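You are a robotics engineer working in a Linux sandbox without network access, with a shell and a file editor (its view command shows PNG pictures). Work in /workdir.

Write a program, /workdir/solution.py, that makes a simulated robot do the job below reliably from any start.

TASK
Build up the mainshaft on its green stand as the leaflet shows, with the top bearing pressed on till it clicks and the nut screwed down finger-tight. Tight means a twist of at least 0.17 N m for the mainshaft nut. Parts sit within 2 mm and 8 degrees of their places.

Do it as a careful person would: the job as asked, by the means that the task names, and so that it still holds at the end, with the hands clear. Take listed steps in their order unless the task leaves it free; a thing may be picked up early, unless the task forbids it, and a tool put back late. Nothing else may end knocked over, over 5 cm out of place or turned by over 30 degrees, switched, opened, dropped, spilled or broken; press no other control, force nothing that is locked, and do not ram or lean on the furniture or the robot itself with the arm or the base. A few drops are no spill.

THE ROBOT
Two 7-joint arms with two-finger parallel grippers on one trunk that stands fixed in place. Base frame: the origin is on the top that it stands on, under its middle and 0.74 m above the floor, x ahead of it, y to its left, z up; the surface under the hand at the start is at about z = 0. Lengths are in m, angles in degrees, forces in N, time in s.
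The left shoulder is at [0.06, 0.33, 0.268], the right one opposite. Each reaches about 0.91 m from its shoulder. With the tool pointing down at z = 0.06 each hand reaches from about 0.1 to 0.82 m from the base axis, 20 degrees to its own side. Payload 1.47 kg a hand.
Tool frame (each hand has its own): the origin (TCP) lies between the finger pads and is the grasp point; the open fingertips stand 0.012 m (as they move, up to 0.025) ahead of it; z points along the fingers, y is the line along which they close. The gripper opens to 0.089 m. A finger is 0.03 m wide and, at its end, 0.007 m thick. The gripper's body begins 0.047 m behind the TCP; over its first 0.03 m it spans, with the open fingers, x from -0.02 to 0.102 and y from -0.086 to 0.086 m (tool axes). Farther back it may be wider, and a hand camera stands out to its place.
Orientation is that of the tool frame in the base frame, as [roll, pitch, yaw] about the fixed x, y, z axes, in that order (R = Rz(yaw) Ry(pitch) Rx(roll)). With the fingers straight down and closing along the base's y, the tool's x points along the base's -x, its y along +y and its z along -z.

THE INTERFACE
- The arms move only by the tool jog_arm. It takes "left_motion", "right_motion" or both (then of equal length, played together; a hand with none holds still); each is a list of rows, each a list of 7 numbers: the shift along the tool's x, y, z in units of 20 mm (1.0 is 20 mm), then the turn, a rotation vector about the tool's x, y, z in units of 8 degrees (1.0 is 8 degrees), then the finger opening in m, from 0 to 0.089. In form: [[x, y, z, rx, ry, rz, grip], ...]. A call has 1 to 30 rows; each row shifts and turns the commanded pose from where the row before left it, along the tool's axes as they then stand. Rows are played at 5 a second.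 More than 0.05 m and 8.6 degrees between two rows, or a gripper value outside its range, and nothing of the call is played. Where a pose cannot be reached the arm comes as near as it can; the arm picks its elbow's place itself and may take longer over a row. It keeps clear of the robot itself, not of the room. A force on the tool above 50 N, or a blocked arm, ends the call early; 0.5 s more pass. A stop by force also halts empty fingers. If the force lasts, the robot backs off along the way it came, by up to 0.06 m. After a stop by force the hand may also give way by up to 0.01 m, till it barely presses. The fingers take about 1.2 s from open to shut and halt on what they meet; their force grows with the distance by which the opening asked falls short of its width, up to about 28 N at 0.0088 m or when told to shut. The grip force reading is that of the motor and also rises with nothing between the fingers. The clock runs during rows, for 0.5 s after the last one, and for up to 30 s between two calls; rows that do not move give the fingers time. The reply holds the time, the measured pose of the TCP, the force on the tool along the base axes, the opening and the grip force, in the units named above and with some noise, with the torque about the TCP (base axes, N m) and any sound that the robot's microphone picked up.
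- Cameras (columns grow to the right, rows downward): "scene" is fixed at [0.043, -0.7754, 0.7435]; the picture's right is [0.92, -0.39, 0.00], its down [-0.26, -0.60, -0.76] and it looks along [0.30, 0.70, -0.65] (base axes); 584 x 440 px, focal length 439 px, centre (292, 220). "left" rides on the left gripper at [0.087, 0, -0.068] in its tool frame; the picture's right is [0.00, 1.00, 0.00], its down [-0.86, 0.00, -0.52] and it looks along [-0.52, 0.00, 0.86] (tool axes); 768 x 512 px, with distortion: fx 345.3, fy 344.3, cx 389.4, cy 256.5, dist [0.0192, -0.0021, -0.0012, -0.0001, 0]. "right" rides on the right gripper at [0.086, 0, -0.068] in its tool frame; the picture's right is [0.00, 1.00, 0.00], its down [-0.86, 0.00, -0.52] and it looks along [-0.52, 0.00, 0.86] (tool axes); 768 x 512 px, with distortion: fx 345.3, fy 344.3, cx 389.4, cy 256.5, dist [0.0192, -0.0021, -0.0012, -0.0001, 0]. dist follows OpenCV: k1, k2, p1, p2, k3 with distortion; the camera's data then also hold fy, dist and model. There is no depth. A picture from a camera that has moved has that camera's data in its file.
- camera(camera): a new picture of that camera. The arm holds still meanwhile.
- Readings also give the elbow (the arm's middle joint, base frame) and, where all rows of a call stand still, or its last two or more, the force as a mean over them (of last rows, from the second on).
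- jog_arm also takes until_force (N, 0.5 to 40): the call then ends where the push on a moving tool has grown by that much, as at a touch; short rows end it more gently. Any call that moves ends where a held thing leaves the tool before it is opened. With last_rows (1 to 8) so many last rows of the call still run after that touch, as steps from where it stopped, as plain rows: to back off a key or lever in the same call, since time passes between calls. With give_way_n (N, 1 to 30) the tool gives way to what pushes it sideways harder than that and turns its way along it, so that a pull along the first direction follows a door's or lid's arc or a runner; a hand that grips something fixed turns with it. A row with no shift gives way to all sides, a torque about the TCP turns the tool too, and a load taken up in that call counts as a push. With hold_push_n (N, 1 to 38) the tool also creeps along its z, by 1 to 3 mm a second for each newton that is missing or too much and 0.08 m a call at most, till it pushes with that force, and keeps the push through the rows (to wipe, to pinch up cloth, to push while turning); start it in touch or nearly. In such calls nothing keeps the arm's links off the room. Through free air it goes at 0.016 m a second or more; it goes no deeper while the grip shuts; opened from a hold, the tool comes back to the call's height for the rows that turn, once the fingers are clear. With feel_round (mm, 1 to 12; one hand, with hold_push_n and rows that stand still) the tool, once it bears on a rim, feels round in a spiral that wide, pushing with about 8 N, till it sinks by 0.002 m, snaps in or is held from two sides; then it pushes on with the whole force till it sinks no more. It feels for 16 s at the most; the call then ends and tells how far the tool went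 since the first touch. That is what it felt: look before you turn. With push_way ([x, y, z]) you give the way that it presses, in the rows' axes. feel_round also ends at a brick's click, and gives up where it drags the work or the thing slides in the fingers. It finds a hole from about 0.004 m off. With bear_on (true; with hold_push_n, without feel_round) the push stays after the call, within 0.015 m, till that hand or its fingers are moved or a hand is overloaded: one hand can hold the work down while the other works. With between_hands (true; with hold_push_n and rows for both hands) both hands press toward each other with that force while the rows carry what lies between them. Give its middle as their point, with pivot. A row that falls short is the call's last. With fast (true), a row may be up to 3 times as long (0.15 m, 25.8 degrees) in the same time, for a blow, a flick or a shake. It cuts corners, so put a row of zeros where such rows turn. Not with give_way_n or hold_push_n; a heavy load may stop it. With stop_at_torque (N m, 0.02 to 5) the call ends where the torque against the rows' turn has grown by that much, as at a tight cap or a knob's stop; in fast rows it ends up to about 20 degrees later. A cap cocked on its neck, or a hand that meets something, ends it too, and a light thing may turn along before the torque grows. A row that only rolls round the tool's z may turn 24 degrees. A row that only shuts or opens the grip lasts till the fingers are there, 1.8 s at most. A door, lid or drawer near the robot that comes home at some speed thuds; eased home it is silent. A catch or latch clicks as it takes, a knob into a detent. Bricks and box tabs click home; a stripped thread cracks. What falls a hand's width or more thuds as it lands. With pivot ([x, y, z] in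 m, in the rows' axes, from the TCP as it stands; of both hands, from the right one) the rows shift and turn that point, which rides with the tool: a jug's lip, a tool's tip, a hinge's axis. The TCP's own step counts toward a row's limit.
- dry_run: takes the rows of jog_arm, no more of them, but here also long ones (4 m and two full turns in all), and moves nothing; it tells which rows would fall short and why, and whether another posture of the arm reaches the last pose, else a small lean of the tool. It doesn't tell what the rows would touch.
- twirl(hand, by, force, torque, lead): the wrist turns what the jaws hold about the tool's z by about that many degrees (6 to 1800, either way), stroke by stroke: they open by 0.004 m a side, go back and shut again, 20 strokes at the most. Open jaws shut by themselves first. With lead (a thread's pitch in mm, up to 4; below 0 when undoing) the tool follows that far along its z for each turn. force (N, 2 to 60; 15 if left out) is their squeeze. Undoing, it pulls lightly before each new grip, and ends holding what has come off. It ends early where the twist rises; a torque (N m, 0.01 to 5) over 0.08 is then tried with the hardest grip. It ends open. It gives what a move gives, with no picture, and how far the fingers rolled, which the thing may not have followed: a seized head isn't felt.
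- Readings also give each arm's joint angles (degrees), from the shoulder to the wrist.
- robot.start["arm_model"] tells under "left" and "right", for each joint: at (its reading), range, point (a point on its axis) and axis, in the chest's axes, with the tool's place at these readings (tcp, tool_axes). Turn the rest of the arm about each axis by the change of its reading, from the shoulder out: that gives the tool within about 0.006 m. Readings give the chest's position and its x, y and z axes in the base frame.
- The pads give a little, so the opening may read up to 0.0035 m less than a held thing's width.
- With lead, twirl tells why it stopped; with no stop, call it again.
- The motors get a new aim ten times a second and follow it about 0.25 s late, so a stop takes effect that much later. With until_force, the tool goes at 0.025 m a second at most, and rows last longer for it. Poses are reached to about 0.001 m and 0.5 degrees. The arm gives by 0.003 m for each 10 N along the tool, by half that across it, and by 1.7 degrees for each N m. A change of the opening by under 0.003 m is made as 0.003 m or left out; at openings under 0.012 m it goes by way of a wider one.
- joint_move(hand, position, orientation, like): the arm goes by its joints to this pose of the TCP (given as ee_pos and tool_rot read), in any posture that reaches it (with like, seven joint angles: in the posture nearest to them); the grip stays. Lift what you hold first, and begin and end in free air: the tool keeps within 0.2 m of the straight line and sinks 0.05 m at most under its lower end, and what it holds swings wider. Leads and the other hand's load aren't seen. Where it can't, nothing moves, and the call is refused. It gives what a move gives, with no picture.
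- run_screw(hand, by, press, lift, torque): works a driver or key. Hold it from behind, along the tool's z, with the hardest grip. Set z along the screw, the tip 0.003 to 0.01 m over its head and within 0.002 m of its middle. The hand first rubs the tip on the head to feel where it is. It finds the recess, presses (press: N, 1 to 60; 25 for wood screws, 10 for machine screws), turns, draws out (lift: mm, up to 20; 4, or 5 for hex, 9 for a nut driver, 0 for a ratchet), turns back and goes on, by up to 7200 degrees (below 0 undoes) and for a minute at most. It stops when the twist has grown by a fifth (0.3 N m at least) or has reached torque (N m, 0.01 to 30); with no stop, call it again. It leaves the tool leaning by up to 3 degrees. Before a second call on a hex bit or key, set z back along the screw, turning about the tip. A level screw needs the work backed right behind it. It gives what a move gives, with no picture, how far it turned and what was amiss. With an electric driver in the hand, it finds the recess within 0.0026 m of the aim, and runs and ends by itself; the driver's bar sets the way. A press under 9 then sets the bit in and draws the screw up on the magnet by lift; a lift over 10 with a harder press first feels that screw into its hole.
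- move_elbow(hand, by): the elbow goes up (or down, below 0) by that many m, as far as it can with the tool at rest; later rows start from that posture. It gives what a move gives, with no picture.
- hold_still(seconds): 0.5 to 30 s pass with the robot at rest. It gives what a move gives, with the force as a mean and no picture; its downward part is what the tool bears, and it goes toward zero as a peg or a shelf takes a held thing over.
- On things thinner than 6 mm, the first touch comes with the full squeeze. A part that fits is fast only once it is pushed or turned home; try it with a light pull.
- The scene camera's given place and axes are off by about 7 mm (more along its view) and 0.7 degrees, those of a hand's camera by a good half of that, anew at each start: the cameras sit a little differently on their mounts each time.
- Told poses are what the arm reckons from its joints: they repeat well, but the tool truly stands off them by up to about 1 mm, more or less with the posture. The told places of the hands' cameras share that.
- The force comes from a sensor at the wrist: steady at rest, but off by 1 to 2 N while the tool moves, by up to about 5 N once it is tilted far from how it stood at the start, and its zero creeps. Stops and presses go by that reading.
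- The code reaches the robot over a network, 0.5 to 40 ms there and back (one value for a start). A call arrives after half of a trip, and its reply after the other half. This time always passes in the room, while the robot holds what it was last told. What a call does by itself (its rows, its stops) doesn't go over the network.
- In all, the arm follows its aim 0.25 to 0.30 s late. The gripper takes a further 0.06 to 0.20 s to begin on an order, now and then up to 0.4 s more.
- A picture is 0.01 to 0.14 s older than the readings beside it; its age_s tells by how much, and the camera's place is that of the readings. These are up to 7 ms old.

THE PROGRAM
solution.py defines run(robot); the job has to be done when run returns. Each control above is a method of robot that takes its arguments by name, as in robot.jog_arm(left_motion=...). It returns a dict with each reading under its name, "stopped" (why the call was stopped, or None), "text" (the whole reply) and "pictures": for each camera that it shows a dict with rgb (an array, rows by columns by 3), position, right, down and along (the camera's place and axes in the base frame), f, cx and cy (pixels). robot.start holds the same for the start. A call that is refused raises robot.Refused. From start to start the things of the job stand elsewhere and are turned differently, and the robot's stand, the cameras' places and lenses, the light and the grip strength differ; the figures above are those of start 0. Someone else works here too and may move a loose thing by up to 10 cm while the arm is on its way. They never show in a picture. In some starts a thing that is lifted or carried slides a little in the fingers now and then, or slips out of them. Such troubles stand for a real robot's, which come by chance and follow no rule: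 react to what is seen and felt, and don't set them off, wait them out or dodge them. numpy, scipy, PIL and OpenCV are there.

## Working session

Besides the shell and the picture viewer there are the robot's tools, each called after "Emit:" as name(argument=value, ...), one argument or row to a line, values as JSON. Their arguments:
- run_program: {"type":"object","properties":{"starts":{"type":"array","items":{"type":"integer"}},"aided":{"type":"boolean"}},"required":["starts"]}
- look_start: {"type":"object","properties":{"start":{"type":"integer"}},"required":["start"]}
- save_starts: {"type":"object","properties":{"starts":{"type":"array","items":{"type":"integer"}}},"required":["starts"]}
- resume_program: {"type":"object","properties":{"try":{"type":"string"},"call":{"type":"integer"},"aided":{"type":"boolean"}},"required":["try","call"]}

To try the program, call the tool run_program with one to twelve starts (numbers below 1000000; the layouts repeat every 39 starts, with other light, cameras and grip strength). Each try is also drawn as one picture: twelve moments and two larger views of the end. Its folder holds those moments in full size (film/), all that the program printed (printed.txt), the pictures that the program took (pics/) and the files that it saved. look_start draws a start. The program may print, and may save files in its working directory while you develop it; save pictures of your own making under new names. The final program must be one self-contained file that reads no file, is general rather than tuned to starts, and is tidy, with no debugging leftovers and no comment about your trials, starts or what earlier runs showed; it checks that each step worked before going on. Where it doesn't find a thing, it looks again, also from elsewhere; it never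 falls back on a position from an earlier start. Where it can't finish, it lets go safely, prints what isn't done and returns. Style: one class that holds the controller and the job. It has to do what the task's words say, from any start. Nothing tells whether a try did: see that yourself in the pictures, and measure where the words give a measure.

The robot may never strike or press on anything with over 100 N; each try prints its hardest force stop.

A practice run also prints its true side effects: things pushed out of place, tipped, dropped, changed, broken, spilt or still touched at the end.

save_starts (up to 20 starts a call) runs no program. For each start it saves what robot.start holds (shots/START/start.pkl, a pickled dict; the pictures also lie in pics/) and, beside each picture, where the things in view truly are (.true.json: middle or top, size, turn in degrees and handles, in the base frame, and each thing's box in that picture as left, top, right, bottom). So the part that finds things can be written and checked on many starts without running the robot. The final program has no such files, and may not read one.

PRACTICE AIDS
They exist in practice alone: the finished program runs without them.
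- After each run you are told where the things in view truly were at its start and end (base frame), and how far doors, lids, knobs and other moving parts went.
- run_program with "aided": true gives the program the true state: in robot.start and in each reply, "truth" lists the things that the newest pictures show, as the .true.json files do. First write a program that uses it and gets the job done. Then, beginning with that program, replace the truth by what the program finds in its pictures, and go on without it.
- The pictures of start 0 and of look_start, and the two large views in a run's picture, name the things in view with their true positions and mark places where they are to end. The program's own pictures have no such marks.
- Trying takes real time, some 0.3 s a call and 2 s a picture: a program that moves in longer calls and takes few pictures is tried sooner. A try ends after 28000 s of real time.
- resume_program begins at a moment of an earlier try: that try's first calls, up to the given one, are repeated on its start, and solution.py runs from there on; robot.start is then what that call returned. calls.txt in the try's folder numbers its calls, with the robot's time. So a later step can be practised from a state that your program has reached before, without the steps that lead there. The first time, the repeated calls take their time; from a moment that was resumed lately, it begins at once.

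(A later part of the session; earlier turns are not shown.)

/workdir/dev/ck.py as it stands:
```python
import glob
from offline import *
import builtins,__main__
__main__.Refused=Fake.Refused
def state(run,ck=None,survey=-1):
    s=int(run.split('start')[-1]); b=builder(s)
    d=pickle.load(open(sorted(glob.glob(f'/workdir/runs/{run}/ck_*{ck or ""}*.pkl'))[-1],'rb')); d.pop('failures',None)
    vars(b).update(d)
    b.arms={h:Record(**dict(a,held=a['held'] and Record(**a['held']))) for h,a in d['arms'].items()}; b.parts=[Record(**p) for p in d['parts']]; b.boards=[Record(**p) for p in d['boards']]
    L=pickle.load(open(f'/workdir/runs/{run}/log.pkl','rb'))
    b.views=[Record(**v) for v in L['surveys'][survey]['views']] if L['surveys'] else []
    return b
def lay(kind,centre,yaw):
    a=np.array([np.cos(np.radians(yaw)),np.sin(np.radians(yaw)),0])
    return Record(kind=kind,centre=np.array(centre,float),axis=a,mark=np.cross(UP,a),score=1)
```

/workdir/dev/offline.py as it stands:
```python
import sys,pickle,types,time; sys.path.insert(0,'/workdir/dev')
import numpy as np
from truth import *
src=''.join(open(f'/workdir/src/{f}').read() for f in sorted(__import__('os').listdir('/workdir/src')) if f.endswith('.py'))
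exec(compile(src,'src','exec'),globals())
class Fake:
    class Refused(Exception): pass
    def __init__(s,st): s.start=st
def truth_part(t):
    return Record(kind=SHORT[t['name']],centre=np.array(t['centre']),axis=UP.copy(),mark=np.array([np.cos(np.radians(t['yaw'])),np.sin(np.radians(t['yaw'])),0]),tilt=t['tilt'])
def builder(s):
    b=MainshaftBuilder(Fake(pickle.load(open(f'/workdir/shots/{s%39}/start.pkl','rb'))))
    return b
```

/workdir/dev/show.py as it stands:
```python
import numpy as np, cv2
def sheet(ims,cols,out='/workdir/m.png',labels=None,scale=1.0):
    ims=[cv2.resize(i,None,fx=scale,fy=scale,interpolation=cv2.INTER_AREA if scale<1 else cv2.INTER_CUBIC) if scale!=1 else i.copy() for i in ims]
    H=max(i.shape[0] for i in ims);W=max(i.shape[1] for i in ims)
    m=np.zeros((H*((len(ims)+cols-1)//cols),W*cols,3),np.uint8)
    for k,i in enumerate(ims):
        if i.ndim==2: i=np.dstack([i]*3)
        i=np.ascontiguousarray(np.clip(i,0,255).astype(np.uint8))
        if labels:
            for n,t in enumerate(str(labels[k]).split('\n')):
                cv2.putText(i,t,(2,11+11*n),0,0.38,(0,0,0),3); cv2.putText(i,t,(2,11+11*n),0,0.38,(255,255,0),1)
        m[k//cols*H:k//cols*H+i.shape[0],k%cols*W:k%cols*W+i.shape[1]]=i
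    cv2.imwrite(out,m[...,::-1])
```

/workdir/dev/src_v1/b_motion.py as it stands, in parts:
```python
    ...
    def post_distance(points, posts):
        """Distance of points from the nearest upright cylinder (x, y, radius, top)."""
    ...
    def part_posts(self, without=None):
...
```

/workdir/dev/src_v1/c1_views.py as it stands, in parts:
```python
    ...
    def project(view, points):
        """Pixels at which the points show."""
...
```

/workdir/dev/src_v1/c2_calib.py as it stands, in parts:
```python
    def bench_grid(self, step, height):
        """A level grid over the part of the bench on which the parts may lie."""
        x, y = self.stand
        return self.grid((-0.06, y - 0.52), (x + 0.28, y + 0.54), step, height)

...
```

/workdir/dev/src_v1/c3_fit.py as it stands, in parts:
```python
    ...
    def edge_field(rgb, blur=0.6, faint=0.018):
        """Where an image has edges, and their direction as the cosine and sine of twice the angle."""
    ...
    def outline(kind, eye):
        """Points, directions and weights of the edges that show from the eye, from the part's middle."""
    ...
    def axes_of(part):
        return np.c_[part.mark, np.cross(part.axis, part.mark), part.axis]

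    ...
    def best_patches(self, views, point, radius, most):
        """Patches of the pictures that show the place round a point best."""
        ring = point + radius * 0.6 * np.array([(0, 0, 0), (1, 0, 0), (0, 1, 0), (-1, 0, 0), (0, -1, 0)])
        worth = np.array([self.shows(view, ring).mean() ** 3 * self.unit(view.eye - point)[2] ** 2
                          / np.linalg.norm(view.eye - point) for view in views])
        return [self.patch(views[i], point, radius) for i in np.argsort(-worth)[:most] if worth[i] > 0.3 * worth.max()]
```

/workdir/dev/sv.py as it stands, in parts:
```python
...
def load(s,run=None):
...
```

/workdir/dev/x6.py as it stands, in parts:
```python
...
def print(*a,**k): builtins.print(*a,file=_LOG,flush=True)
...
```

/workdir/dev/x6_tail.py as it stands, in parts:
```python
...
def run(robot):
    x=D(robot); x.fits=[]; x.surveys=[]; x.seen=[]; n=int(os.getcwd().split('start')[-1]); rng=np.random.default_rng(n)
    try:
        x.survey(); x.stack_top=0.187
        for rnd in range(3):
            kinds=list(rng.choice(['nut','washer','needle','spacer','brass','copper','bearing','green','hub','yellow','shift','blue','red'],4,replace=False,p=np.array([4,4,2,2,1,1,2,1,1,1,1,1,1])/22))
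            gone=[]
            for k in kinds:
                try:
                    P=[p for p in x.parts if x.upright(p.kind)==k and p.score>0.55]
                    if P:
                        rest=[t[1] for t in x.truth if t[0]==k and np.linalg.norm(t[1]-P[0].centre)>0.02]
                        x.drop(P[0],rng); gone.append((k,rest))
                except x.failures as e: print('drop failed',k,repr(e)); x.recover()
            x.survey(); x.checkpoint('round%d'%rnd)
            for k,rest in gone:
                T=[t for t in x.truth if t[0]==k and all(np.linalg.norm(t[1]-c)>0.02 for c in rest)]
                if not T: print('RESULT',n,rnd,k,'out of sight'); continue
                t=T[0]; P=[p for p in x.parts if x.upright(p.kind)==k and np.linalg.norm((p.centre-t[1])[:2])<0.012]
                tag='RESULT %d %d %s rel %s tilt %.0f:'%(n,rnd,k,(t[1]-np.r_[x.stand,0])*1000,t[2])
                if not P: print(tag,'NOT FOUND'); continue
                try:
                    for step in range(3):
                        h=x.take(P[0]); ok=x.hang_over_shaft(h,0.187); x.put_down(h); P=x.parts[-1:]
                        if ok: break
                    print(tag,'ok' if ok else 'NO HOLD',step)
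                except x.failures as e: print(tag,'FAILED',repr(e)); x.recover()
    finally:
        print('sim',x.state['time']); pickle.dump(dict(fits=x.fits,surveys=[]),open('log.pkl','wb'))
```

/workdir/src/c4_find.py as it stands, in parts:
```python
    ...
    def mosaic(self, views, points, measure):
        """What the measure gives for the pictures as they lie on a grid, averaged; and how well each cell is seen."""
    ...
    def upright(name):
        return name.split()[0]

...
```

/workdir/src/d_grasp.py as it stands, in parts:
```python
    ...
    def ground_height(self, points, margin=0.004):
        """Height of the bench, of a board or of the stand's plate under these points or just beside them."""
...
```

Emit:
run_program(
  starts=[1001,1005,1010,1014,1019,1023,1028,1033],
  aided=true,
)

```text
start 1001: the program ran to its end; ended at 587 s after 408 calls; force stops 0; side effects: none; picture: runs/047_start1001/film.png
truly, at the start (base frame, m): copper thrust ring middle [0.211, -0.079, 0.019], turned -95.0 degrees; needle bearing middle [0.404, 0.13, 0.018], turned 56.0 degrees; red-ringed gear middle [0.388, 0.206, 0.022], turned 24.0 degrees; brass synchro ring middle [0.19, 0.17, 0.02], turned -57.0 degrees; synchro hub middle [0.397, -0.219, 0.018], turned 145.0 degrees; grooved shift sleeve middle [0.275, 0.17, 0.021], turned -35.0 degrees; brass synchro ring middle [0.289, -0.172, 0.02], turned -29.0 degrees; needle bearing middle [0.322, -0.311, 0.018], turned 136.0 degrees; blue-ringed gear middle [0.17, -0.193, 0.022], turned -39.0 degrees; yellow-ringed gear middle [0.119, 0.025, 0.009], turned -86.0 degrees; green-ringed gear middle [0.3, -0.066, 0.017], turned 57.0 degrees; black lock washer middle [0.275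, 0.34, 0.019], turned 53.0 degrees; mainshaft bearing middle [0.113, -0.09, 0.007], turned 101.0 degrees; mainshaft nut middle [0.34, 0.03, 0.007], turned -176.0 degrees; mainshaft leaflet middle [0.573, 0.067, 0.133], turned -90.0 degrees; left gear board middle [0.275, 0.255, 0.009], turned -90.0 degrees
truly, at the end (base frame, m):

start 1005: the program ran to its end; ended at 806 s after 563 calls; force stops 0; side effects: none; picture: runs/047_start1005/film.png
truly, at the start (base frame, m): copper thrust ring middle [0.229, -0.113, 0.019], turned -86.0 degrees; needle bearing middle [0.267, 0.347, 0.017], turned -165.0 degrees; red-ringed gear middle [0.259, 0.247, 0.022], turned -39.0 degrees; brass synchro ring middle [0.251, 0.121, 0.02], turned -56.0 degrees; synchro hub middle [0.263, -0.426, 0.009], turned -49.0 degrees; grooved shift sleeve middle [0.155, 0.013, 0.012], turned 7.0 degrees; brass synchro ring middle [0.319, -0.192, 0.02], turned -20.0 degrees; needle bearing middle [0.407, -0.269, 0.022], turned 164.0 degrees; blue-ringed gear middle [0.207, -0.326, 0.018], turned 126.0 degrees; distance sleeve middle [0.395, 0.037, 0.006], turned -88.0 degrees; green-ringed gear middle [0.371, -0.079, 0.017], turned -47.0 degrees; black lock washer middle [0.332, 0.293, 0.019], turned 54.0 degrees; mainshaft bearing middle [0.139, -0.23, 0.007], turned 162.0 degrees; mainshaft nut middle [0.471, 0.01, 0.007], turned 79.0 degrees
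truly, at the end (base frame, m): copper thrust ring middle [0.301, -0.06, 0.012], turned 19.0 degrees; needle bearing middle [0.297, -0.15, 0.025], turned 35.0 degrees; brass synchro ring middle [0.253, 0.121, 0.02], turned -55.0 degrees; synchro hub middle [0.263, -0.426, 0.009], turned -49.0 degrees; grooved shift sleeve middle [0.252, -0.184, 0.021], turned -174.0 degrees; brass synchro ring middle [0.319, -0.192, 0.02], turned -20.0 degrees; needle bearing middle [0.373, 0.177, 0.022], turned 130.0 degrees; blue-ringed gear middle [0.316, 0.107, 0.022], turned -56.0 degrees; yellow-ringed gear middle [0.1, 0.158, 0.009], turned 180.0 degrees; distance sleeve middle [0.395, 0.037, 0.006], turned -88.0 degrees; green-ringed gear middle [0.371, -0.079, 0.017], turned -47.0 degrees; black lock washer middle [0.346, 0.032, 0.002], turned -138.0 degrees; mainshaft bearing middle [0.109, 0.079, 0.007], turned 106.0 degrees; left gear board middle [0.334, 0.208, 0.009], turned -89.0 degrees; mainshaft leaflet middle [0.616, -0.018, 0.133], turned -91.0 degrees; right gear board middle [0.319, -0.192, 0.009], turned -86.0 degrees

start 1010: the program ran to its end; ended at 817 s after 582 calls; force stops 0; side effects: ms first on the floor; ms first was dropped, not set down; ms second was dropped, not set down; ms sleeve was dropped, not set down; picture: runs/047_start1010/film.png
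truly, at the start (base frame, m): copper thrust ring middle [0.24, -0.12, 0.019], turned -90.0 degrees; needle bearing middle [0.125, 0.16, 0.013], turned -48.0 degrees; red-ringed gear middle [0.432, 0.291, 0.022], turned 96.0 degrees; brass synchro ring middle [0.24, 0.12, 0.02], turned -57.0 degrees; synchro hub middle [0.418, -0.119, 0.018], turned 1.0 degrees; grooved shift sleeve middle [0.166, -0.014, 0.012], turned 75.0 degrees; brass synchro ring middle [0.325, -0.205, 0.02], turned -24.0 degrees; needle bearing middle [0.292, -0.064, 0.017], turned -167.0 degrees; blue-ringed gear middle [0.131, -0.116, 0.013], turned 142.0 degrees; yellow-ringed gear middle [0.37, 0.027, 0.009], turned 132.0 degrees; distance sleeve middle [0.152, 0.278, 0.006], turned 116.0 degrees; green-ringed gear middle [0.446, -0.193, 0.017], turned 172.0 degrees; black lock washer middle [0.325, 0.29, 0.019], turned 53.0 degrees; mainshaft bearing middle [0.406, -0.376, 0.007], turned -177.0 degrees; mainshaft nut middle [0.38, -0.048, 0.007], turned 8.0 degrees; left gear board middle [0.325, 0.205, 0.009], turned -90.0 degrees
truly, at the end (base frame, m): copper thrust ring middle [0.443, 0.009, 0.002], turned -79.0 degrees; needle bearing middle [0.301, 0.201, 0.022], turned 42.0 degrees; brass synchro ring middle [0.241, 0.121, 0.02], turned -57.0 degrees; synchro hub middle [0.418, -0.119, 0.018], turned 1.0 degrees; grooved shift sleeve middle [0.17, -0.287, 0.03], turned -133.0 degrees; brass synchro ring middle [0.325, -0.205, 0.02], turned -24.0 degrees; needle bearing middle [0.292, -0.064, 0.017], turned -167.0 degrees; blue-ringed gear middle [0.372, 0.177, 0.022], turned 165.0 degrees; yellow-ringed gear middle [0.37, 0.027, 0.009], turned 132.0 degrees; distance sleeve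 middle [0.093, 0.257, 0.006], turned 51.0 degrees; green-ringed gear middle [0.446, -0.193, 0.017], turned 172.0 degrees; black lock washer middle [0.128, 0.282, 0.016], turned 143.0 degrees; mainshaft bearing middle [0.406, -0.376, 0.007], turned -177.0 degrees; mainshaft nut middle [0.132, -0.136, 0.007], turned -110.0 degrees; left gear board middle [0.326, 0.206, 0.009], turned -90.0 degrees; right gear board middle [0.325, -0.205, 0.009], turned -90.0 degrees

start 1014: the program ran to its end; ended at 792 s after 551 calls; force stops 3, the hardest at 71 N; side effects: none; picture: runs/047_start1014/film.png
truly, at the start (base frame, m): copper thrust ring middle [0.252, -0.112, 0.019], turned -89.0 degrees; needle bearing middle [0.191, 0.269, 0.017], turned 4.0 degrees; red-ringed gear middle [0.428, 0.178, 0.022], turned -147.0 degrees; brass synchro ring middle [0.243, 0.124, 0.02], turned -59.0 degrees; synchro hub middle [0.078, -0.134, 0.009], turned -127.0 degrees; grooved shift sleeve middle [0.328, 0.121, 0.021], turned -37.0 degrees; brass synchro ring middle [0.339, -0.195, 0.02], turned -23.0 degrees; needle bearing middle [0.422, -0.198, 0.022], turned 7.0 degrees; blue-ringed gear middle [0.423, -0.311, 0.022], turned -160.0 degrees; yellow-ringed gear middle [0.386, 0.015, 0.009], turned 166.0 degrees; distance sleeve middle [0.221, 0.32, 0.015], turned 159.0 degrees; green-ringed gear middle [0.122, -0.041, 0.008], turned -113.0 degrees; black lock washer middle [0.332, 0.291, 0.019], turned 51.0 degrees; mainshaft bearing middle [0.182, -0.405, 0.007], turned -74.0 degrees; mainshaft nut middle [0.083, 0.23, 0.007], turned 60.0 degrees
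truly, at the end (base frame, m):

start 1019: the program ran to its end; ended at 892 s after 602 calls; force stops 0; side effects: none; picture: runs/047_start1019/film.png
truly, at the start (base frame, m): copper thrust ring middle [0.188, -0.169, 0.019], turned -90.0 degrees; needle bearing middle [0.189, 0.176, 0.022], turned 94.0 degrees; red-ringed gear middle [0.044, 0.182, 0.013], turned -66.0 degrees; brass synchro ring middle [0.19, 0.07, 0.02], turned -57.0 degrees; synchro hub middle [0.267, -0.13, 0.018], turned -125.0 degrees; grooved shift sleeve middle [0.275, 0.07, 0.021], turned -35.0 degrees; brass synchro ring middle [0.274, -0.253, 0.02], turned -24.0 degrees; needle bearing middle [0.246, -0.427, 0.013], turned 27.0 degrees; blue-ringed gear middle [0.366, -0.305, 0.022], turned -48.0 degrees; yellow-ringed gear middle [0.408, 0.239, 0.015], turned -171.0 degrees; distance sleeve middle [0.19, 0.24, 0.015], turned 20.0 degrees; green-ringed gear middle [0.354, -0.052, 0.008], turned -75.0 degrees; black lock washer middle [0.275, 0.24, 0.019], turned 53.0 degrees; mainshaft bearing middle [0.384, -0.227, 0.016], turned 14.0 degrees; mainshaft nut middle [0.345, 0.177, 0.016], turned -17.0 degrees; mainshaft leaflet middle [0.552, -0.068, 0.133], turned -90.0 degrees
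truly, at the end (base frame, m): copper thrust ring middle [0.349, -0.209, 0.011], turned -151.0 degrees; needle bearing middle [0.154, -0.063, 0.015], turned 180.0 degrees; red-ringed gear middle [0.044, 0.182, 0.013], turned -66.0 degrees; brass synchro ring middle [0.192, 0.073, 0.02], turned -53.0 degrees; synchro hub middle [0.267, -0.13, 0.018], turned -125.0 degrees; grooved shift sleeve middle [0.275, 0.07, 0.021], turned -35.0 degrees; brass synchro ring middle [0.348, 0.126, 0.012], turned 18.0 degrees; needle bearing middle [0.085, 0.077, 0.015], turned -101.0 degrees; blue-ringed gear middle [0.366, -0.305, 0.022], turned -48.0 degrees; yellow-ringed gear middle [0.047, -0.125, 0.024], turned -131.0 degrees; distance sleeve middle [0.228, 0.15, 0.015], turned -158.0 degrees; green-ringed gear middle [0.354, -0.052, 0.008], turned -75.0 degrees; black lock washer middle [0.074, 0.09, 0.002], turned -145.0 degrees; mainshaft bearing middle [0.299, 0.175, 0.016], turned 129.0 degrees; mainshaft nut middle [0.058, 0.026, 0.012], turned -87.0 degrees; left gear board middle [0.275, 0.155, 0.009], turned -90.0 degrees

start 1023: the program ran to its end; ended at 757 s after 493 calls; force stops 0; side effects: none; picture: runs/047_start1023/film.png
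truly, at the start (base frame, m): copper thrust ring middle [0.19, -0.47, 0.019], turned -90.0 degrees; needle bearing middle [0.318, -0.24, 0.022], turned -85.0 degrees; red-ringed gear middle [0.36, -0.145, 0.022], turned -68.0 degrees; brass synchro ring middle [0.19, -0.23, 0.02], turned -57.0 degrees; synchro hub middle [0.186, -0.73, 0.009], turned 0.0 degrees; grooved shift sleeve middle [0.001, -0.195, 0.012], turned -107.0 degrees; brass synchro ring middle [0.275, -0.555, 0.02], turned -24.0 degrees; needle bearing middle [0.386, -0.628, 0.022], turned -82.0 degrees; blue-ringed gear middle [0.277, -0.455, 0.022], turned 2.0 degrees; yellow-ringed gear middle [0.327, -0.349, 0.009], turned 92.0 degrees; distance sleeve middle [0.191, -0.025, 0.015], turned -137.0 degrees; green-ringed gear middle [0.4, -0.373, 0.008], turned -174.0 degrees; black lock washer middle [0.275, -0.06, 0.019], turned 53.0 degrees; mainshaft bearing middle [0.068, -0.71, 0.007], turned -100.0 degrees; mainshaft nut middle [0.458, -0.076, 0.007], turned -72.0 degrees; flange nut middle [0.24, 0.174, 0.082], turned -90.0 degrees
truly, at the end (base frame, m): copper thrust ring middle [0.195, -0.479, 0.019], turned -80.0 degrees; needle bearing middle [0.397, -0.368, 0.013], turned -52.0 degrees; red-ringed gear middle [0.36, -0.145, 0.022], turned -68.0 degrees; brass synchro ring middle [0.173, -0.266, 0.034], turned 167.0 degrees; synchro hub middle [0.257, -0.527, 0.027], turned 115.0 degrees; grooved shift sleeve middle [0.18, -0.494, 0.028], turned 134.0 degrees; brass synchro ring middle [0.276, -0.555, 0.02], turned -24.0 degrees; needle bearing middle [0.047, -0.049, 0.016], turned -53.0 degrees; blue-ringed gear middle [0.228, -0.151, 0.022], turned -11.0 degrees; yellow-ringed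 gear middle [0.347, -0.343, 0.009], turned 52.0 degrees; distance sleeve middle [0.195, -0.452, 0.025], turned -58.0 degrees; green-ringed gear middle [0.349, -0.513, 0.017], turned 92.0 degrees; black lock washer middle [0.245, -0.393, 0.012], turned 25.0 degrees; mainshaft bearing middle [0.068, -0.71, 0.007], turned -100.0 degrees; mainshaft nut middle [0.458, -0.076, 0.007], turned -72.0 degrees; mainshaft leaflet middle [0.552, -0.386, 0.133], turned -95.0 degrees

start 1028: the program ran to its end; ended at 817 s after 503 calls; force stops 0; side effects: ms washer on the floor; ms sleeve was dropped, not set down; ms bearing was dropped, not set down; picture: runs/047_start1028/film.png
truly, at the start (base frame, m): copper thrust ring middle [0.252, -0.009, 0.019], turned -88.0 degrees; red-ringed gear middle [0.395, 0.268, 0.022], turned 125.0 degrees; brass synchro ring middle [0.232, 0.229, 0.02], turned -58.0 degrees; synchro hub middle [0.109, 0.116, 0.009], turned -163.0 degrees; grooved shift sleeve middle [0.369, 0.142, 0.012], turned 55.0 degrees; brass synchro ring middle [0.34, -0.091, 0.02], turned -22.0 degrees; needle bearing middle [0.173, -0.097, 0.013], turned 41.0 degrees; yellow-ringed gear middle [0.216, 0.334, 0.018], turned -27.0 degrees; distance sleeve middle [0.441, 0.388, 0.015], turned 104.0 degrees; green-ringed gear middle [0.432, -0.219, 0.014], turned -9.0 degrees; black lock washer middle [0.321, 0.397, 0.019], turned 52.0 degrees; mainshaft bearing middle [0.428, -0.009, 0.016], turned 63.0 degrees; mainshaft nut middle [0.453, 0.095, 0.007], turned -120.0 degrees; mainshaft leaflet middle [0.613, 0.147, 0.133], turned -90.0 degrees; right gear board middle [0.34, -0.091, 0.009], turned -88.0 degrees
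truly, at the end (base frame, m): copper thrust ring middle [0.093, 0.01, 0.002], turned 80.0 degrees; needle bearing middle [0.239, -0.101, 0.024], turned -177.0 degrees; red-ringed gear middle [0.395, 0.268, 0.022], turned 125.0 degrees; brass synchro ring middle [0.232, 0.229, 0.02], turned -58.0 degrees; synchro hub middle [0.109, 0.116, 0.009], turned -163.0 degrees; grooved shift sleeve middle [0.396, -0.036, 0.021], turned -53.0 degrees; brass synchro ring middle [0.34, -0.091, 0.02], turned -22.0 degrees; needle bearing middle [0.132, 0.054, 0.016], turned 89.0 degrees; blue-ringed gear middle [0.149, -0.24, 0.013], turned -85.0 degrees; yellow-ringed gear middle [0.216, 0.334, 0.018], turned -27.0 degrees; distance sleeve middle [0.441, 0.388, 0.015], turned 104.0 degrees; green-ringed gear middle [0.198, 0.136, 0.02], turned 88.0 degrees; mainshaft bearing middle [0.293, 0.15, 0.024], turned 100.0 degrees; mainshaft nut middle [0.299, 0.176, 0.012], turned 150.0 degrees; right gear board middle [0.34, -0.091, 0.009], turned -88.0 degrees; mainshaft leaflet middle [0.613, 0.147, 0.133], turned -90.0 degrees

start 1033: the program ran to its end; ended at 852 s after 613 calls; force stops 0; side effects: none; picture: runs/047_start1033/film.png
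truly, at the start (base frame, m): copper thrust ring middle [0.19, -0.17, 0.019], turned -90.0 degrees; needle bearing middle [0.313, 0.181, 0.022], turned 160.0 degrees; red-ringed gear middle [0.101, 0.006, 0.013], turned 127.0 degrees; brass synchro ring middle [0.194, 0.07, 0.02], turned -59.0 degrees; synchro hub middle [0.342, -0.386, 0.016], turned -144.0 degrees; grooved shift sleeve middle [0.356, 0.026, 0.021], turned -82.0 degrees; brass synchro ring middle [0.275, -0.255, 0.02], turned -24.0 degrees; needle bearing middle [0.401, -0.114, 0.013], turned 137.0 degrees; blue-ringed gear middle [0.078, -0.212, 0.013], turned 177.0 degrees; yellow-ringed gear middle [0.1, 0.14, 0.009], turned 163.0 degrees; distance sleeve middle [0.13, -0.072, 0.006], turned -82.0 degrees; green-ringed gear middle [0.409, -0.297, 0.014], turned 8.0 degrees; black lock washer middle [0.284, 0.238, 0.019], turned 51.0 degrees; mainshaft bearing middle [0.24, -0.445, 0.007], turned 43.0 degrees; mainshaft nut middle [0.348, -0.058, 0.007], turned -130.0 degrees; left gear board middle [0.282, 0.153, 0.009], turned -92.0 degrees
truly, at the end (base frame, m): copper thrust ring middle [0.251, -0.204, 0.011], turned -15.0 degrees; needle bearing middle [0.313, 0.181, 0.022], turned 160.0 degrees; red-ringed gear middle [0.348, -0.21, 0.022], turned -143.0 degrees; synchro hub middle [0.342, -0.386, 0.016], turned -143.0 degrees; grooved shift sleeve middle [0.229, 0.15, 0.021], turned -96.0 degrees; brass synchro ring middle [0.276, -0.256, 0.02], turned -26.0 degrees; needle bearing middle [0.085, 0.078, 0.013], turned -147.0 degrees; blue-ringed gear middle [0.349, 0.101, 0.022], turned -26.0 degrees; yellow-ringed gear middle [0.071, -0.104, 0.024], turned -176.0 degrees; distance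 sleeve middle [0.13, -0.072, 0.006], turned -82.0 degrees; green-ringed gear middle [0.41, -0.297, 0.014], turned 9.0 degrees; black lock washer middle [0.226, 0.021, 0.007], turned -28.0 degrees; mainshaft bearing middle [0.193, 0.166, 0.031], turned 121.0 degrees; mainshaft nut middle [0.2, -0.12, 0.011], turned -109.0 degrees; left gear board middle [0.282, 0.153, 0.009], turned -92.0 degrees; pump gear middle [0.21, 0.36, 0.036], turned -90.0 degrees
```

```bash
cd /workdir; cp dev/final_v1.py solution.py; grep -hE "RESULT|drop failed|Error|^sim" runs/047_*/log.txt runs/047_*/printed.txt | cut -c1-170
```

```text
drop failed nut RuntimeError('the mainshaft nut slipped out of the fingers')
RESULT 1001 0 copper rel [27.  57.1 11. ] tilt 27: ok 0
RESULT 1001 0 washer rel [-40.  -73.9   6. ] tilt 19: FAILED RuntimeError('no way was found to the lock washer')
RESULT 1001 0 yellow rel [-170.    -7.9   23. ] tilt 90: NOT FOUND
drop failed washer RuntimeError('no way was found to the lock washer')
RESULT 1001 1 needle rel [ 9.  71.1 18. ] tilt 153: ok 1
drop failed washer RuntimeError('no way was found to the lock washer')
RESULT 1001 2 needle out of sight
RESULT 1001 2 copper out of sight
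RESULT 1001 2 nut out of sight
sim 587.2
drop failed washer RuntimeError('no way was found to the lock washer')
RESULT 1005 0 nut rel [-217.2 -175.8   12. ] tilt 90: NOT FOUND
RESULT 1005 0 blue rel [ -3.2 189.2  22. ] tilt 0: ok 0
RESULT 1005 0 bearing rel [122.8 142.2  16. ] tilt 0: ok 0
RESULT 1005 1 copper rel [ 19.8 -59.8  12. ] tilt 2: FAILED RuntimeError('no way was found to the copper thrust ring')
RESULT 1005 1 needle rel [-83.2 -22.8  13. ] tilt 180: ok 0
RESULT 1005 1 shift rel [-82.2  98.2  18. ] tilt 11: ok 0
RESULT 1005 1 washer rel [58.8 33.2  7. ] tilt 157: FAILED RuntimeError('the lock washer could not be picked up')
drop failed copper RuntimeError('no way was found to the copper thrust ring')
drop failed washer RuntimeError('the lock washer could not be picked up')
RESULT 1005 2 needle rel [  15.8 -149.8   25. ] tilt 90: FAILED RuntimeError('no way was found to the needle bearing')
RESULT 1005 2 blue rel [16.8 76.2 20. ] tilt 29: FAILED RuntimeError('there is no room to put the blue-ringed gear down')
sim 805.6
drop failed nut RuntimeError('the mainshaft nut slipped out of the fingers')
drop failed spacer RuntimeError('the distance sleeve is not where it was seen')
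RESULT 1010 0 blue rel [-53.  52.  21.] tilt 157: ok 0
RESULT 1010 0 red rel [-222.  223.   13.] tilt 0: ok 1
drop failed washer RuntimeError('the lock washer slipped out of the fingers')
RESULT 1010 1 shift rel [-110. -287.   30.] tilt 90: FAILED RuntimeError('no way was found to the shift sleeve')
RESULT 1010 1 nut rel [ -54. -151.   16.] tilt 0: ok 0
RESULT 1010 1 copper rel [-157.   -6.    2.] tilt 180: ok 0
RESULT 1010 2 red rel [-2379.  -622.  -727.] tilt 180: NOT FOUND
RESULT 1010 2 nut rel [-65. -30.   7.] tilt 0: ok 0
RESULT 1010 2 needle rel [  -2. -195.   22.] tilt 0: ok 0
RESULT 1010 2 washer rel [-97.  29.   2.] tilt 180: FAILED RuntimeError('the lock washer slipped out of the fingers')
sim 817.4
RESULT 1014 0 needle rel [-7.6 67.6 17. ] tilt 160: NOT FOUND
RESULT 1014 0 brass rel [-146.6    8.6    3. ] tilt 180: ok 0
RESULT 1014 0 shift rel [ -74.6 -113.4   22. ] tilt 21: ok 0
RESULT 1014 0 red rel [-121.6   42.6   17. ] tilt 8: NOT FOUND
RESULT 1014 1 washer rel [-121.6 -220.4    2. ] tilt 180: ok 0
RESULT 1014 1 shift rel [-95.6 131.6  18. ] tilt 11: ok 0
RESULT 1014 1 bearing rel [21.4 58.6 16. ] tilt 24: FAILED RuntimeError('no way was found to the mainshaft bearing')
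drop failed bearing RuntimeError('no way was found to the mainshaft bearing')
RESULT 1014 2 copper rel [71.4  2.6 12. ] tilt 150: FAILED RuntimeError('the copper thrust ring slipped out of the fingers')
RESULT 1014 2 spacer rel [-78.6 -20.4   6. ] tilt 180: ok 0
RESULT 1014 2 hub rel [  47.4 -148.4   32. ] tilt 90: FAILED RuntimeError('no way was found to the synchro hub')
sim 792.1
drop failed spacer RuntimeError('the distance sleeve is not where it was seen')
RESULT 1019 0 washer rel [-85.2  -5.5   2. ] tilt 180: FAILED RuntimeError('the lock washer slipped out of the fingers')
RESULT 1019 0 needle rel [ 71.8 186.5  22. ] tilt 0: ok 0
RESULT 1019 0 yellow rel [-166.2  -54.5   24. ] tilt 90: NOT FOUND
RESULT 1019 1 nut rel [-173.2   75.5   12. ] tilt 90: NOT FOUND
RESULT 1019 1 spacer rel [  -0.2 -106.5   15. ] tilt 180: ok 0
RESULT 1019 1 copper rel [-144.2    3.5    2. ] tilt 0: ok 0
RESULT 1019 1 needle rel [-67.2 -35.5  15. ] tilt 90: NOT FOUND
RESULT 1019 2 copper rel [-43.2 113.5  25. ] tilt 0: ok 0
RESULT 1019 2 brass rel [194.8 178.5   3. ] tilt 180: ok 0
RESULT 1019 2 bearing rel [-62.2 -51.5  15. ] tilt 22: ok 0
sim 891.6
RESULT 1023 0 washer rel [ 14.6 -41.8  12. ] tilt 0: FAILED RuntimeError('no way was found to the lock washer')
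RESULT 1023 0 shift rel [ -49.4 -143.8   28. ] tilt 165: NOT FOUND
RESULT 1023 0 blue rel [-106.4  112.2   13. ] tilt 0: ok 1
RESULT 1023 0 green rel [106.6 142.2  17. ] tilt 0: ok 0
drop failed hub RuntimeError('the synchro hub slipped out of the fingers')
drop failed spacer RuntimeError('the distance sleeve slipped out of the fingers')
RESULT 1023 1 needle rel [-183.4  302.2   16. ] tilt 90: FAILED RuntimeError('no way was found to the needle bearing')
RESULT 1023 2 needle rel [ 24.6 103.2  22. ] tilt 0: ok 0
RESULT 1023 2 spacer rel [ -35.4 -100.8   25. ] tilt 136: NOT FOUND
RESULT 1023 2 brass rel [-57.4  85.2  34. ] tilt 90: NOT FOUND
RESULT 1023 2 yellow rel [-232.4  -75.8    9. ] tilt 180: ok 1
sim 757.0
RESULT 1028 0 needle rel [-148.8  -44.3   16. ] tilt 90: FAILED RuntimeError('there is no room to put the needle bearing down')
RESULT 1028 0 bearing rel [ -95.8 -135.3   24. ] tilt 90: ok 0
RESULT 1028 0 nut rel [23.2 64.7 12. ] tilt 90: NOT FOUND
RESULT 1028 1 copper rel [-187.8  -90.3    2. ] tilt 180: FAILED RuntimeError('no way was found to the copper thrust ring')
RESULT 1028 1 green rel [-80.8  62.7  20. ] tilt 90: NOT FOUND
RESULT 1028 1 needle rel [ -41.8 -201.3   25. ] tilt 90: FAILED RuntimeError('there is no room to put the needle bearing down')
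RESULT 1028 1 shift rel [ 8.2 77.7 19. ] tilt 14: ok 1
RESULT 1028 2 bearing rel [12.2 49.7 24. ] tilt 20: FAILED RuntimeError('no way was found to the mainshaft bearing')
RESULT 1028 2 shift rel [-20.8 108.7  29. ] tilt 17: ok 0
RESULT 1028 2 washer rel [-449.8  -50.3 -738. ] tilt 0: NOT FOUND
sim 816.9
RESULT 1033 0 yellow rel [-159.   -53.1   24. ] tilt 90: FAILED RuntimeError('the yellow-ringed gear is not where it was seen')
RESULT 1033 0 shift rel [  69.  -202.1   30. ] tilt 19: ok 0
RESULT 1033 0 blue rel [-174.  -190.1   13. ] tilt 0: ok 1
RESULT 1033 0 copper rel [  21.  -153.1   11. ] tilt 0: FAILED RuntimeError('the copper thrust ring could not be picked up')
drop failed copper RuntimeError('the copper thrust ring could not be picked up')
RESULT 1033 1 bearing rel [-37.  216.9  31. ] tilt 57: NOT FOUND
RESULT 1033 1 red rel [-115.    76.9   13. ] tilt 0: ok 0
RESULT 1033 1 nut rel [-30.  -69.1  11. ] tilt 155: FAILED RuntimeError('no way was found to the mainshaft nut')
drop failed nut RuntimeError('no way was found to the mainshaft nut')
RESULT 1033 2 washer rel [-4.  71.9  7. ] tilt 22: FAILED RuntimeError('no way was found to the lock washer')
RESULT 1033 2 brass rel [ 274.  -131.1   27. ] tilt 90: NOT FOUND
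RESULT 1033 2 needle rel [ 39.  136.9  22. ] tilt 0: ok 0
sim 851.7
```

```bash
cd /workdir; grep -n -B7 -A3 "STOP.*force\|STOP.*N" runs/047_start1014/log.txt | cut -c1-190 | head -60; echo; grep -n -B12 "no room" runs/047_start10*/log.txt | grep -v sight | cut -c10-170 | head -50
```

```text
114-plan right 210 0 0.018 0.79 [ 24. -40.  -0. 171.  -0.  49.  -6.]
115-  #34 sight copper [ 276.9 -233.    11.5] tilt 0 score 0.90
116-  #35 sight copper [ 276.7 -233.2   11.4] tilt 0 score 0.90
117-  touch -2.0 r 277.2 -233.6 31.7 TOUCH F [-0.5, -0.7, 4.6] -0.04 w 0.0508 0.0 
118-  closed r 276.6 -233.9 33.2  F [0.2, 0.0, 0.5] 0.01 w 0.0412 27.8 
119-  #36 held copper [281.6  -1.1 262.2] tilt 1 score 0.88
120-     held [ 0.2 -0.  22.2] -> [ 0.   0.  22.2] pitch -0.0 -> -0.4
121:  STOP 762.4 stopped (right hand): the force on the tool passed its limit at 50 N (the readings are from after the stop); the commanded pose is now the measured one
122-off posture right [ 52.  -14.    1.4 131.5   2.   61.6  -2.8] [ 30.  -6.   0. 143.  -0.  43.  10.]
123-no way False right [ 30.  -6.   0. 143.  -0.  43.  10.]
124:  STOP 763.5 stopped (right hand): the force on the tool passed its limit at 54 N (the readings are from after the stop); the commanded pose is now the measured one
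125-off posture right [ 50.5 -13.7   1.4 131.5   4.7  61.3   3.7] [ 30.  -6.   0. 143.  -0.  43.  50.]
126-no way False right [ 30.  -6.   0. 143.  -0.  43.  50.]
127:  STOP 764.9 stopped (right hand): the force on the tool passed its limit at 71 N (the readings are from after the stop); the commanded pose is now the measured one
128-   ['heard: thud'] 764.9
129-off posture right [ 50.6 -13.2   0.4 131.2   8.5  60.7 -16.1] [  30.   -6.   -0.  143.    0.   43. -131.]
130-RESULT 1014 2 copper rel [71.4  2.6 12. ] tilt 150: FAILED RuntimeError('the copper thrust ring slipped out of the fingers')

start1005/log.txt-143-  closed l 106.8 -89.1 36.7  F [0.2, -0.4, -0.1] -0.02 w 0.0516 28.1 
start1005/log.txt-144-   ['heard: thud'] 700.8
start1005/log.txt-145-DROPPED blue [320.7  86.2 228.6] -40
start1005/log.txt-146-survey 16 views 754.0 {'left': (True, array([ 2.7, -3.3, -3.1,  2.2,  5.7,  0.8])), 'right': (True, array([-0.9,  4.2,  2.3,  6. ,  0.3,  6
start1005/log.txt-147-  copper 301 -60 11 t13 1.11; green 371 -79 16 t0 1.07; blue 295 75 23 t28 1.04; brass 320 -193 20 t0 1.01; yellow 99 157 8 t0 0.97; red 25
start1005/log.txt-148-RESULT 1005 2 needle rel [  15.8 -149.8   25. ] tilt 90: FAILED RuntimeError('no way was found to the needle bearing')
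start1005/log.txt-149-plan left 60 -70 0.018 2.56 [ -12.    3.   28.  141.   45.   68. -124.]
start1005/log.txt-152-  closed l 306.2 82.1 44.5  F [0.3, -1.1, 0.2] -0.1 w 0.052 28.0 
start1005/log.txt:153:RESULT 1005 2 blue rel [16.8 76.2 20. ] tilt 29: FAILED RuntimeError('there is no room to put the blue-ringed gear down')

start1028/log.txt-17-plan left 30.08870007107076 0 0.018 0.62 [  31.    8.   -0.  129.    0.   43. -119.]
start1028/log.txt-20-  closed l 452.7 95.1 27.8  F [-0.1, 0.2, 0.5] 0.02 w 0.024 28.3 
start1028/log.txt-21-   ['heard: thud'] 184.9
start1028/log.txt-22-DROPPED nut [266.7 148.5 240.7] -40
start1028/log.txt-23-survey 16 views 243.8 {'left': (True, array([ 2.6,  1.7,  0.7,  5.8,  0.4, -0.8])), 'right': (True, array([ 1.9,  4.7,  2.6, -0.5,  5.1, -2.
start1028/log.txt-24-  blue 148 -240 12 t0 1.00; brass 231 228 19 t16 0.99; yellow 216 333 18 t0 0.93; green 432 -220 15 t23 0.93; copper 252 -9 19 t0 0.88; wash
start1028/log.txt-25-plan left 178.98837526250475 0 0.018 2.86 [ 52. -29.  26. 163.  17.  45.  61.]
start1028/log.txt-28-  closed l 132.5 55.3 33.0  F [0.1, 0.2, 0.2] 0.02 w 0.0305 28.2 
start1028/log.txt:29:RESULT 1028 0 needle rel [-148.8  -44.3   16. ] tilt 90: FAILED RuntimeError('there is no room to put the needle bearing down')

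start1028/log.txt-62-  closed l 368.7 140.9 34.2  F [-0.5, 0.7, 0.5] 0.02 w 0.06 27.9 
start1028/log.txt-63-   ['heard: thud'] 450.8
start1028/log.txt-64-DROPPED shift [284.7 182.7 178.6] -20
start1028/log.txt-65-survey 16 views 506.1 {'left': (True, array([ 2.6,  1.7,  0.7,  5.8,  0.4, -0.8])), 'right': (True, array([ 1.9,  4.7,  2.6, -0.5,  5.1, -2.
start1028/log.txt-66-  blue 148 -240 12 t0 0.96; yellow 216 333 18 t0 0.96; red 394 267 22 t0 0.95; copper 93 10 2 t0 0.96; bearing 302 298 16 t0 0.93; brass 340
start1028/log.txt-67-RESULT 1028 1 copper rel [-187.8  -90.3    2. ] tilt 180: FAILED RuntimeError('no way was found to the copper thrust ring')
start1028/log.txt-68-RESULT 1028 1 green rel [-80.8  62.7  20. ] tilt 90: NOT FOUND
start1028/log.txt-69-plan right 92.87809713193914 0 0.018 2.58 [ 28. -29.  26. 161.  17.  47. 126.]
start1028/log.txt-72-  closed r 239.3 -101.0 41.6  F [0.5, -0.2, 0.1] 0.01 w 0.03 27.2 
start1028/log.txt:73:RESULT 1028 1 needle rel [ -41.8 -201.3   25. ] tilt 90: FAILED RuntimeError('there is no room to put the needle bearing down')
```

```bash
cd /workdir; sed -i 's/ok=x.hang_over_shaft(h,0.187); x.put_down(h)/ok=x.hang_over_shaft(h,0.187); x.withdraw(h); x.put_down(h)/' dev/x6_tail.py
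cat >> dev/ck.py <<'E'
def drop_state(run,rnd):
    """state after round rnd's survey"""
    s=int(run.split('start')[-1]); b=builder(s)
    d=pickle.load(open(glob.glob(f'/workdir/runs/{run}/ck_*round{rnd}.pkl')[0],'rb')); d.pop('failures',None)
    vars(b).update(d)
    b.arms={h:Record(**dict(a,held=a['held'] and Record(**a['held']))) for h,a in d['arms'].items()}; b.parts=[Record(**p) for p in d['parts']]; b.boards=[Record(**p) for p in d['boards']]
    S=pickle.load(open(f'/workdir/runs/{run}/sv{rnd+1}.pkl','rb')); b.views=[Record(**v) for v in S['views']]; b.truth=[t for t in S['truth'] if t[1][2]>-0.01]
    b.refuted=[]; b.start_no=s
    return b
def first_survey(run):
    S=pickle.load(open(f'/workdir/runs/{run}/sv0.pkl','rb'))
    return [Record(**v) for v in S['views']],[Record(**p) for p in S['parts']],S['truth']
def cases(pat='047_*'):
    return [(r.split('/')[-1],k) for r in sorted(glob.glob('/workdir/runs/'+pat)) for k in range(3) if glob.glob(f'{r}/ck_*round{k}.pkl')]
def crop(b,P,n=2,size=170,R=0.06,parts=()):
    out=[]
    for p in b.best_patches(b.views,np.array(P),0.042,n):
        v=p.view; c=b.project(v,np.array(P)); r=R*p.scale; k=size/(2*r)
        im=cv2.warpAffine(v.rgb,np.array([[k,0,size/2-k*c[0]],[0,k,size/2-k*c[1]]]),(size,size),flags=cv2.INTER_CUBIC)
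        for part in parts:
            ax=b.axes_of(part); Q=b.outline(part.kind,(v.eye-part.centre)@ax)[0]
            for q in b.project(v,part.centre+Q@ax.T): cv2.circle(im,tuple(np.round((q-c)*k+size/2).astype(int).tolist()),0,(255,0,255),1)
        out.append(im)
    return out
E
cat > /tmp/c.py <<'E'
import sys; sys.path.insert(0,'/workdir/dev')
from ck import *
from show import sheet
ims=[];labs=[];seen=[]
for run,k in cases():
    b=drop_state(run,k)
    for t in b.truth:
        ok=any(b.upright(p.kind)==t[0] and np.linalg.norm((p.centre-t[1])[:2])<0.008 for p in b.parts)
        if not ok and not any(r==run and kk==t[0] and np.linalg.norm(c-t[1])<0.005 for r,kk,c in seen):
            seen.append((run,t[0],t[1]))
            c=crop(b,t[1],1,parts=[p for p in b.parts if np.linalg.norm(p.centre-t[1])<0.04])
            ims+=c or [np.zeros((170,170,3))]; labs.append('%s/%d %s t%.0f\n%s'%(run[-4:],k,t[0],t[2],(t[1]*1000).round()))
sheet(ims,9,labels=labs); print(len(ims))
E
python /tmp/c.py
```

```text
27
```

View /workdir/m.png

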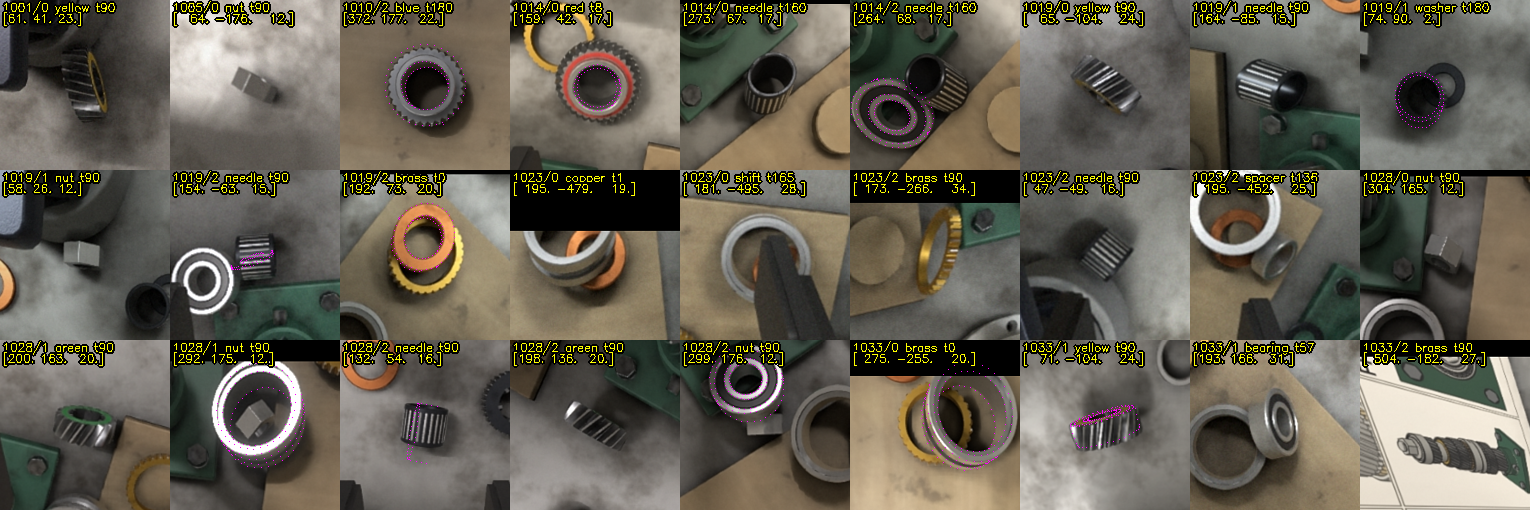

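```bash
cd /workdir; cat > /tmp/d.py <<'E'
import sys; sys.path.insert(0,'/workdir/dev')
from ck import *
from show import sheet
def busy(b,views,points):
    def edges(view,flat,seen):
        return cv2.GaussianBlur(np.linalg.norm(b.edge_field(flat,faint=0.04),axis=2)*seen,(0,0),3)
    return b.mosaic(views,points,edges)
def news(b,run):
    V,P,_=first_survey(run); pts=b.bench_grid(0.002,0.014)
    e0,w0=busy(b,V,pts); e1,w1=busy(b,b.views,pts)
    parts=b.parts; b.parts=P; clear=b.post_distance(pts*(1,1,0),b.part_posts())>0.012; b.parts=parts
    old=np.maximum(cv2.dilate(e0,np.ones((5,5))),w0<0.02)*clear
    return pts,e0,e1,e1-old
if __name__=='__main__':
    ims=[];labs=[]
    for run,k in (('047_start1005',0),('047_start1019',1),('047_start1028',1)):
        b=drop_state(run,k); pts,e0,e1,n=news(b,run)
        for m in (e0,e1,n):
            im=np.dstack([np.clip(m,0,1)*400]*3).clip(0,255).astype(np.uint8).copy()
            if m is n:
                for t in b.truth:
                    r,c=(t[1][:2]-pts[0,0,:2])/0.002; cv2.circle(im,(int(c),int(r)),17,(255,0,0) if 50<t[2]<130 else (0,120,0),1)
            ims.append(im[::-1,::-1]); labs.append(run)
    sheet(ims,3,labels=labs)
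E
python /tmp/d.py
```

```text
(no output)
```

View /workdir/m.png

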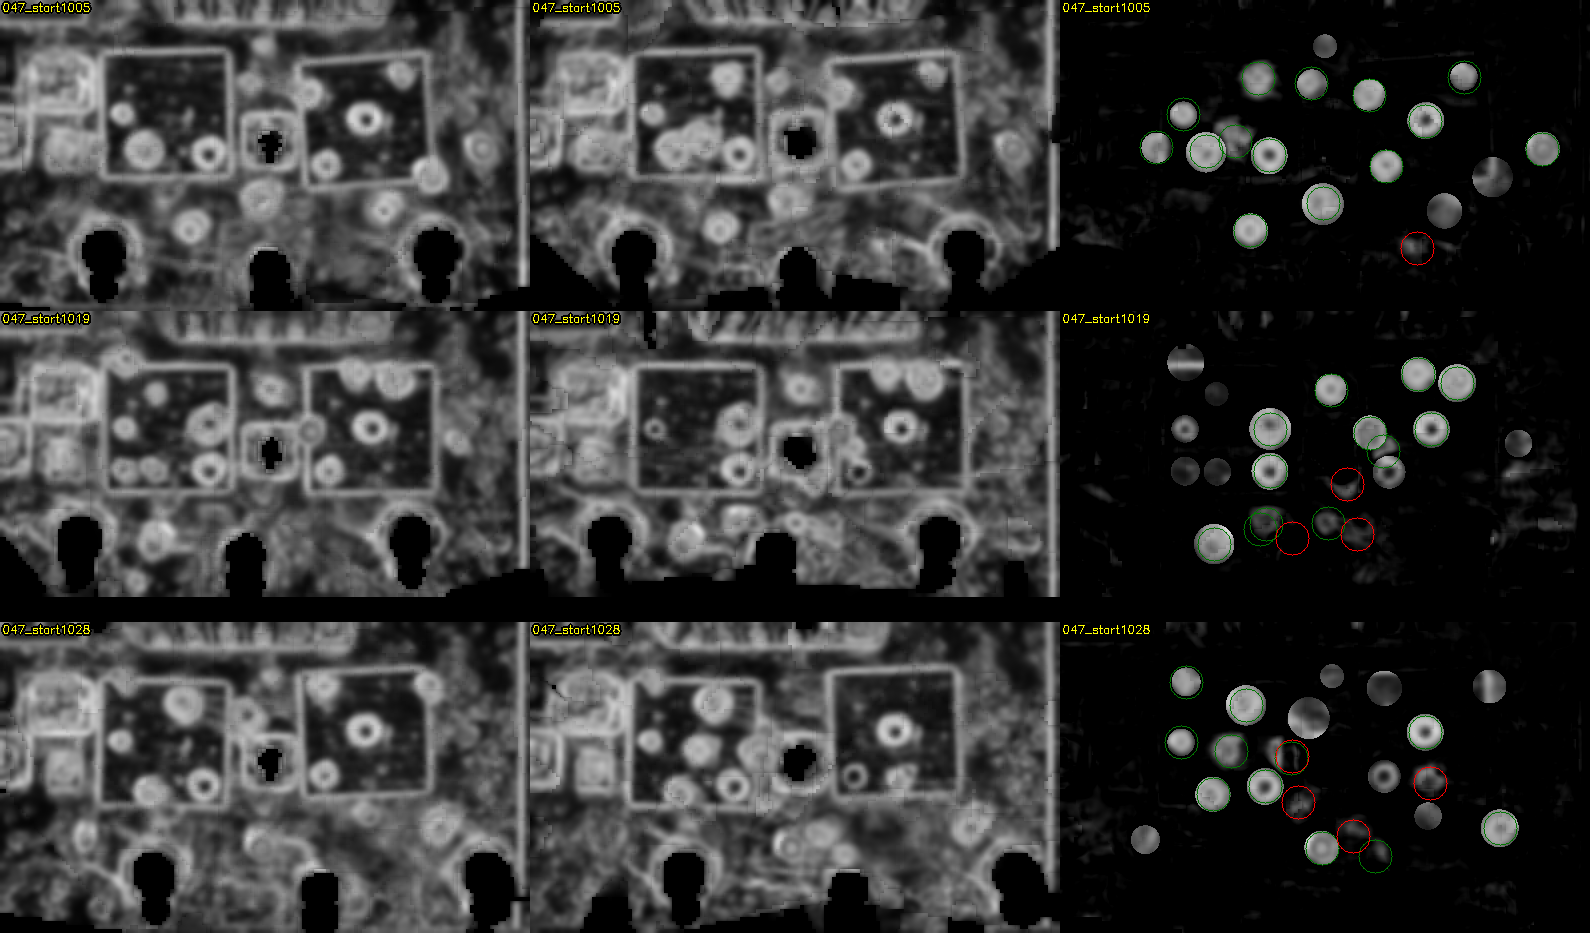

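```bash
cd /workdir; cat > /tmp/d.py <<'E'
import sys; sys.path.insert(0,'/workdir/dev')
from ck import *
from show import sheet
def look(b,views,points):
    def fine(view,flat,seen):
        g=np.log(flat.mean(axis=2,dtype=np.float32)+12); s=seen.astype(np.float32)
        return cv2.GaussianBlur(g,(0,0),1.0)-cv2.GaussianBlur(g*s,(0,0),7)/(cv2.GaussianBlur(s,(0,0),7)+1e-4)
    return b.mosaic(views,points,fine)
def news(b,run):
    V,P,_=first_survey(run); pts=b.bench_grid(0.002,0.0); pts[...,2]=b.ground_height(pts,0)
    e0,w0=look(b,V,pts); e1,w1=look(b,b.views,pts)
    k=np.ones((3,3))
    d=np.maximum(np.maximum(e1-cv2.dilate(e0,k),cv2.erode(e0,k)-e1),0)*(np.minimum(w0,w1)>0.02)
    return pts,e0,e1,cv2.GaussianBlur(d,(0,0),4)
if __name__=='__main__':
    ims=[];labs=[]
    for run,k in (('047_start1005',0),('047_start1019',1),('047_start1028',1)):
        b=drop_state(run,k); pts,e0,e1,n=news(b,run)
        for m in (e0,e1,n):
            im=np.dstack([m*2500 if m is n else 128+m*250]*3).clip(0,255).astype(np.uint8).copy()
            if m is n:
                for t in b.truth:
                    r,c=(t[1][:2]-pts[0,0,:2])/0.002; cv2.circle(im,(int(c),int(r)),17,(255,0,0) if 50<t[2]<130 else (0,120,0),1)
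            ims.append(im[::-1,::-1]); labs.append(run)
    sheet(ims,3,labels=labs)
E
python /tmp/d.py
```

```text
(no output)
```

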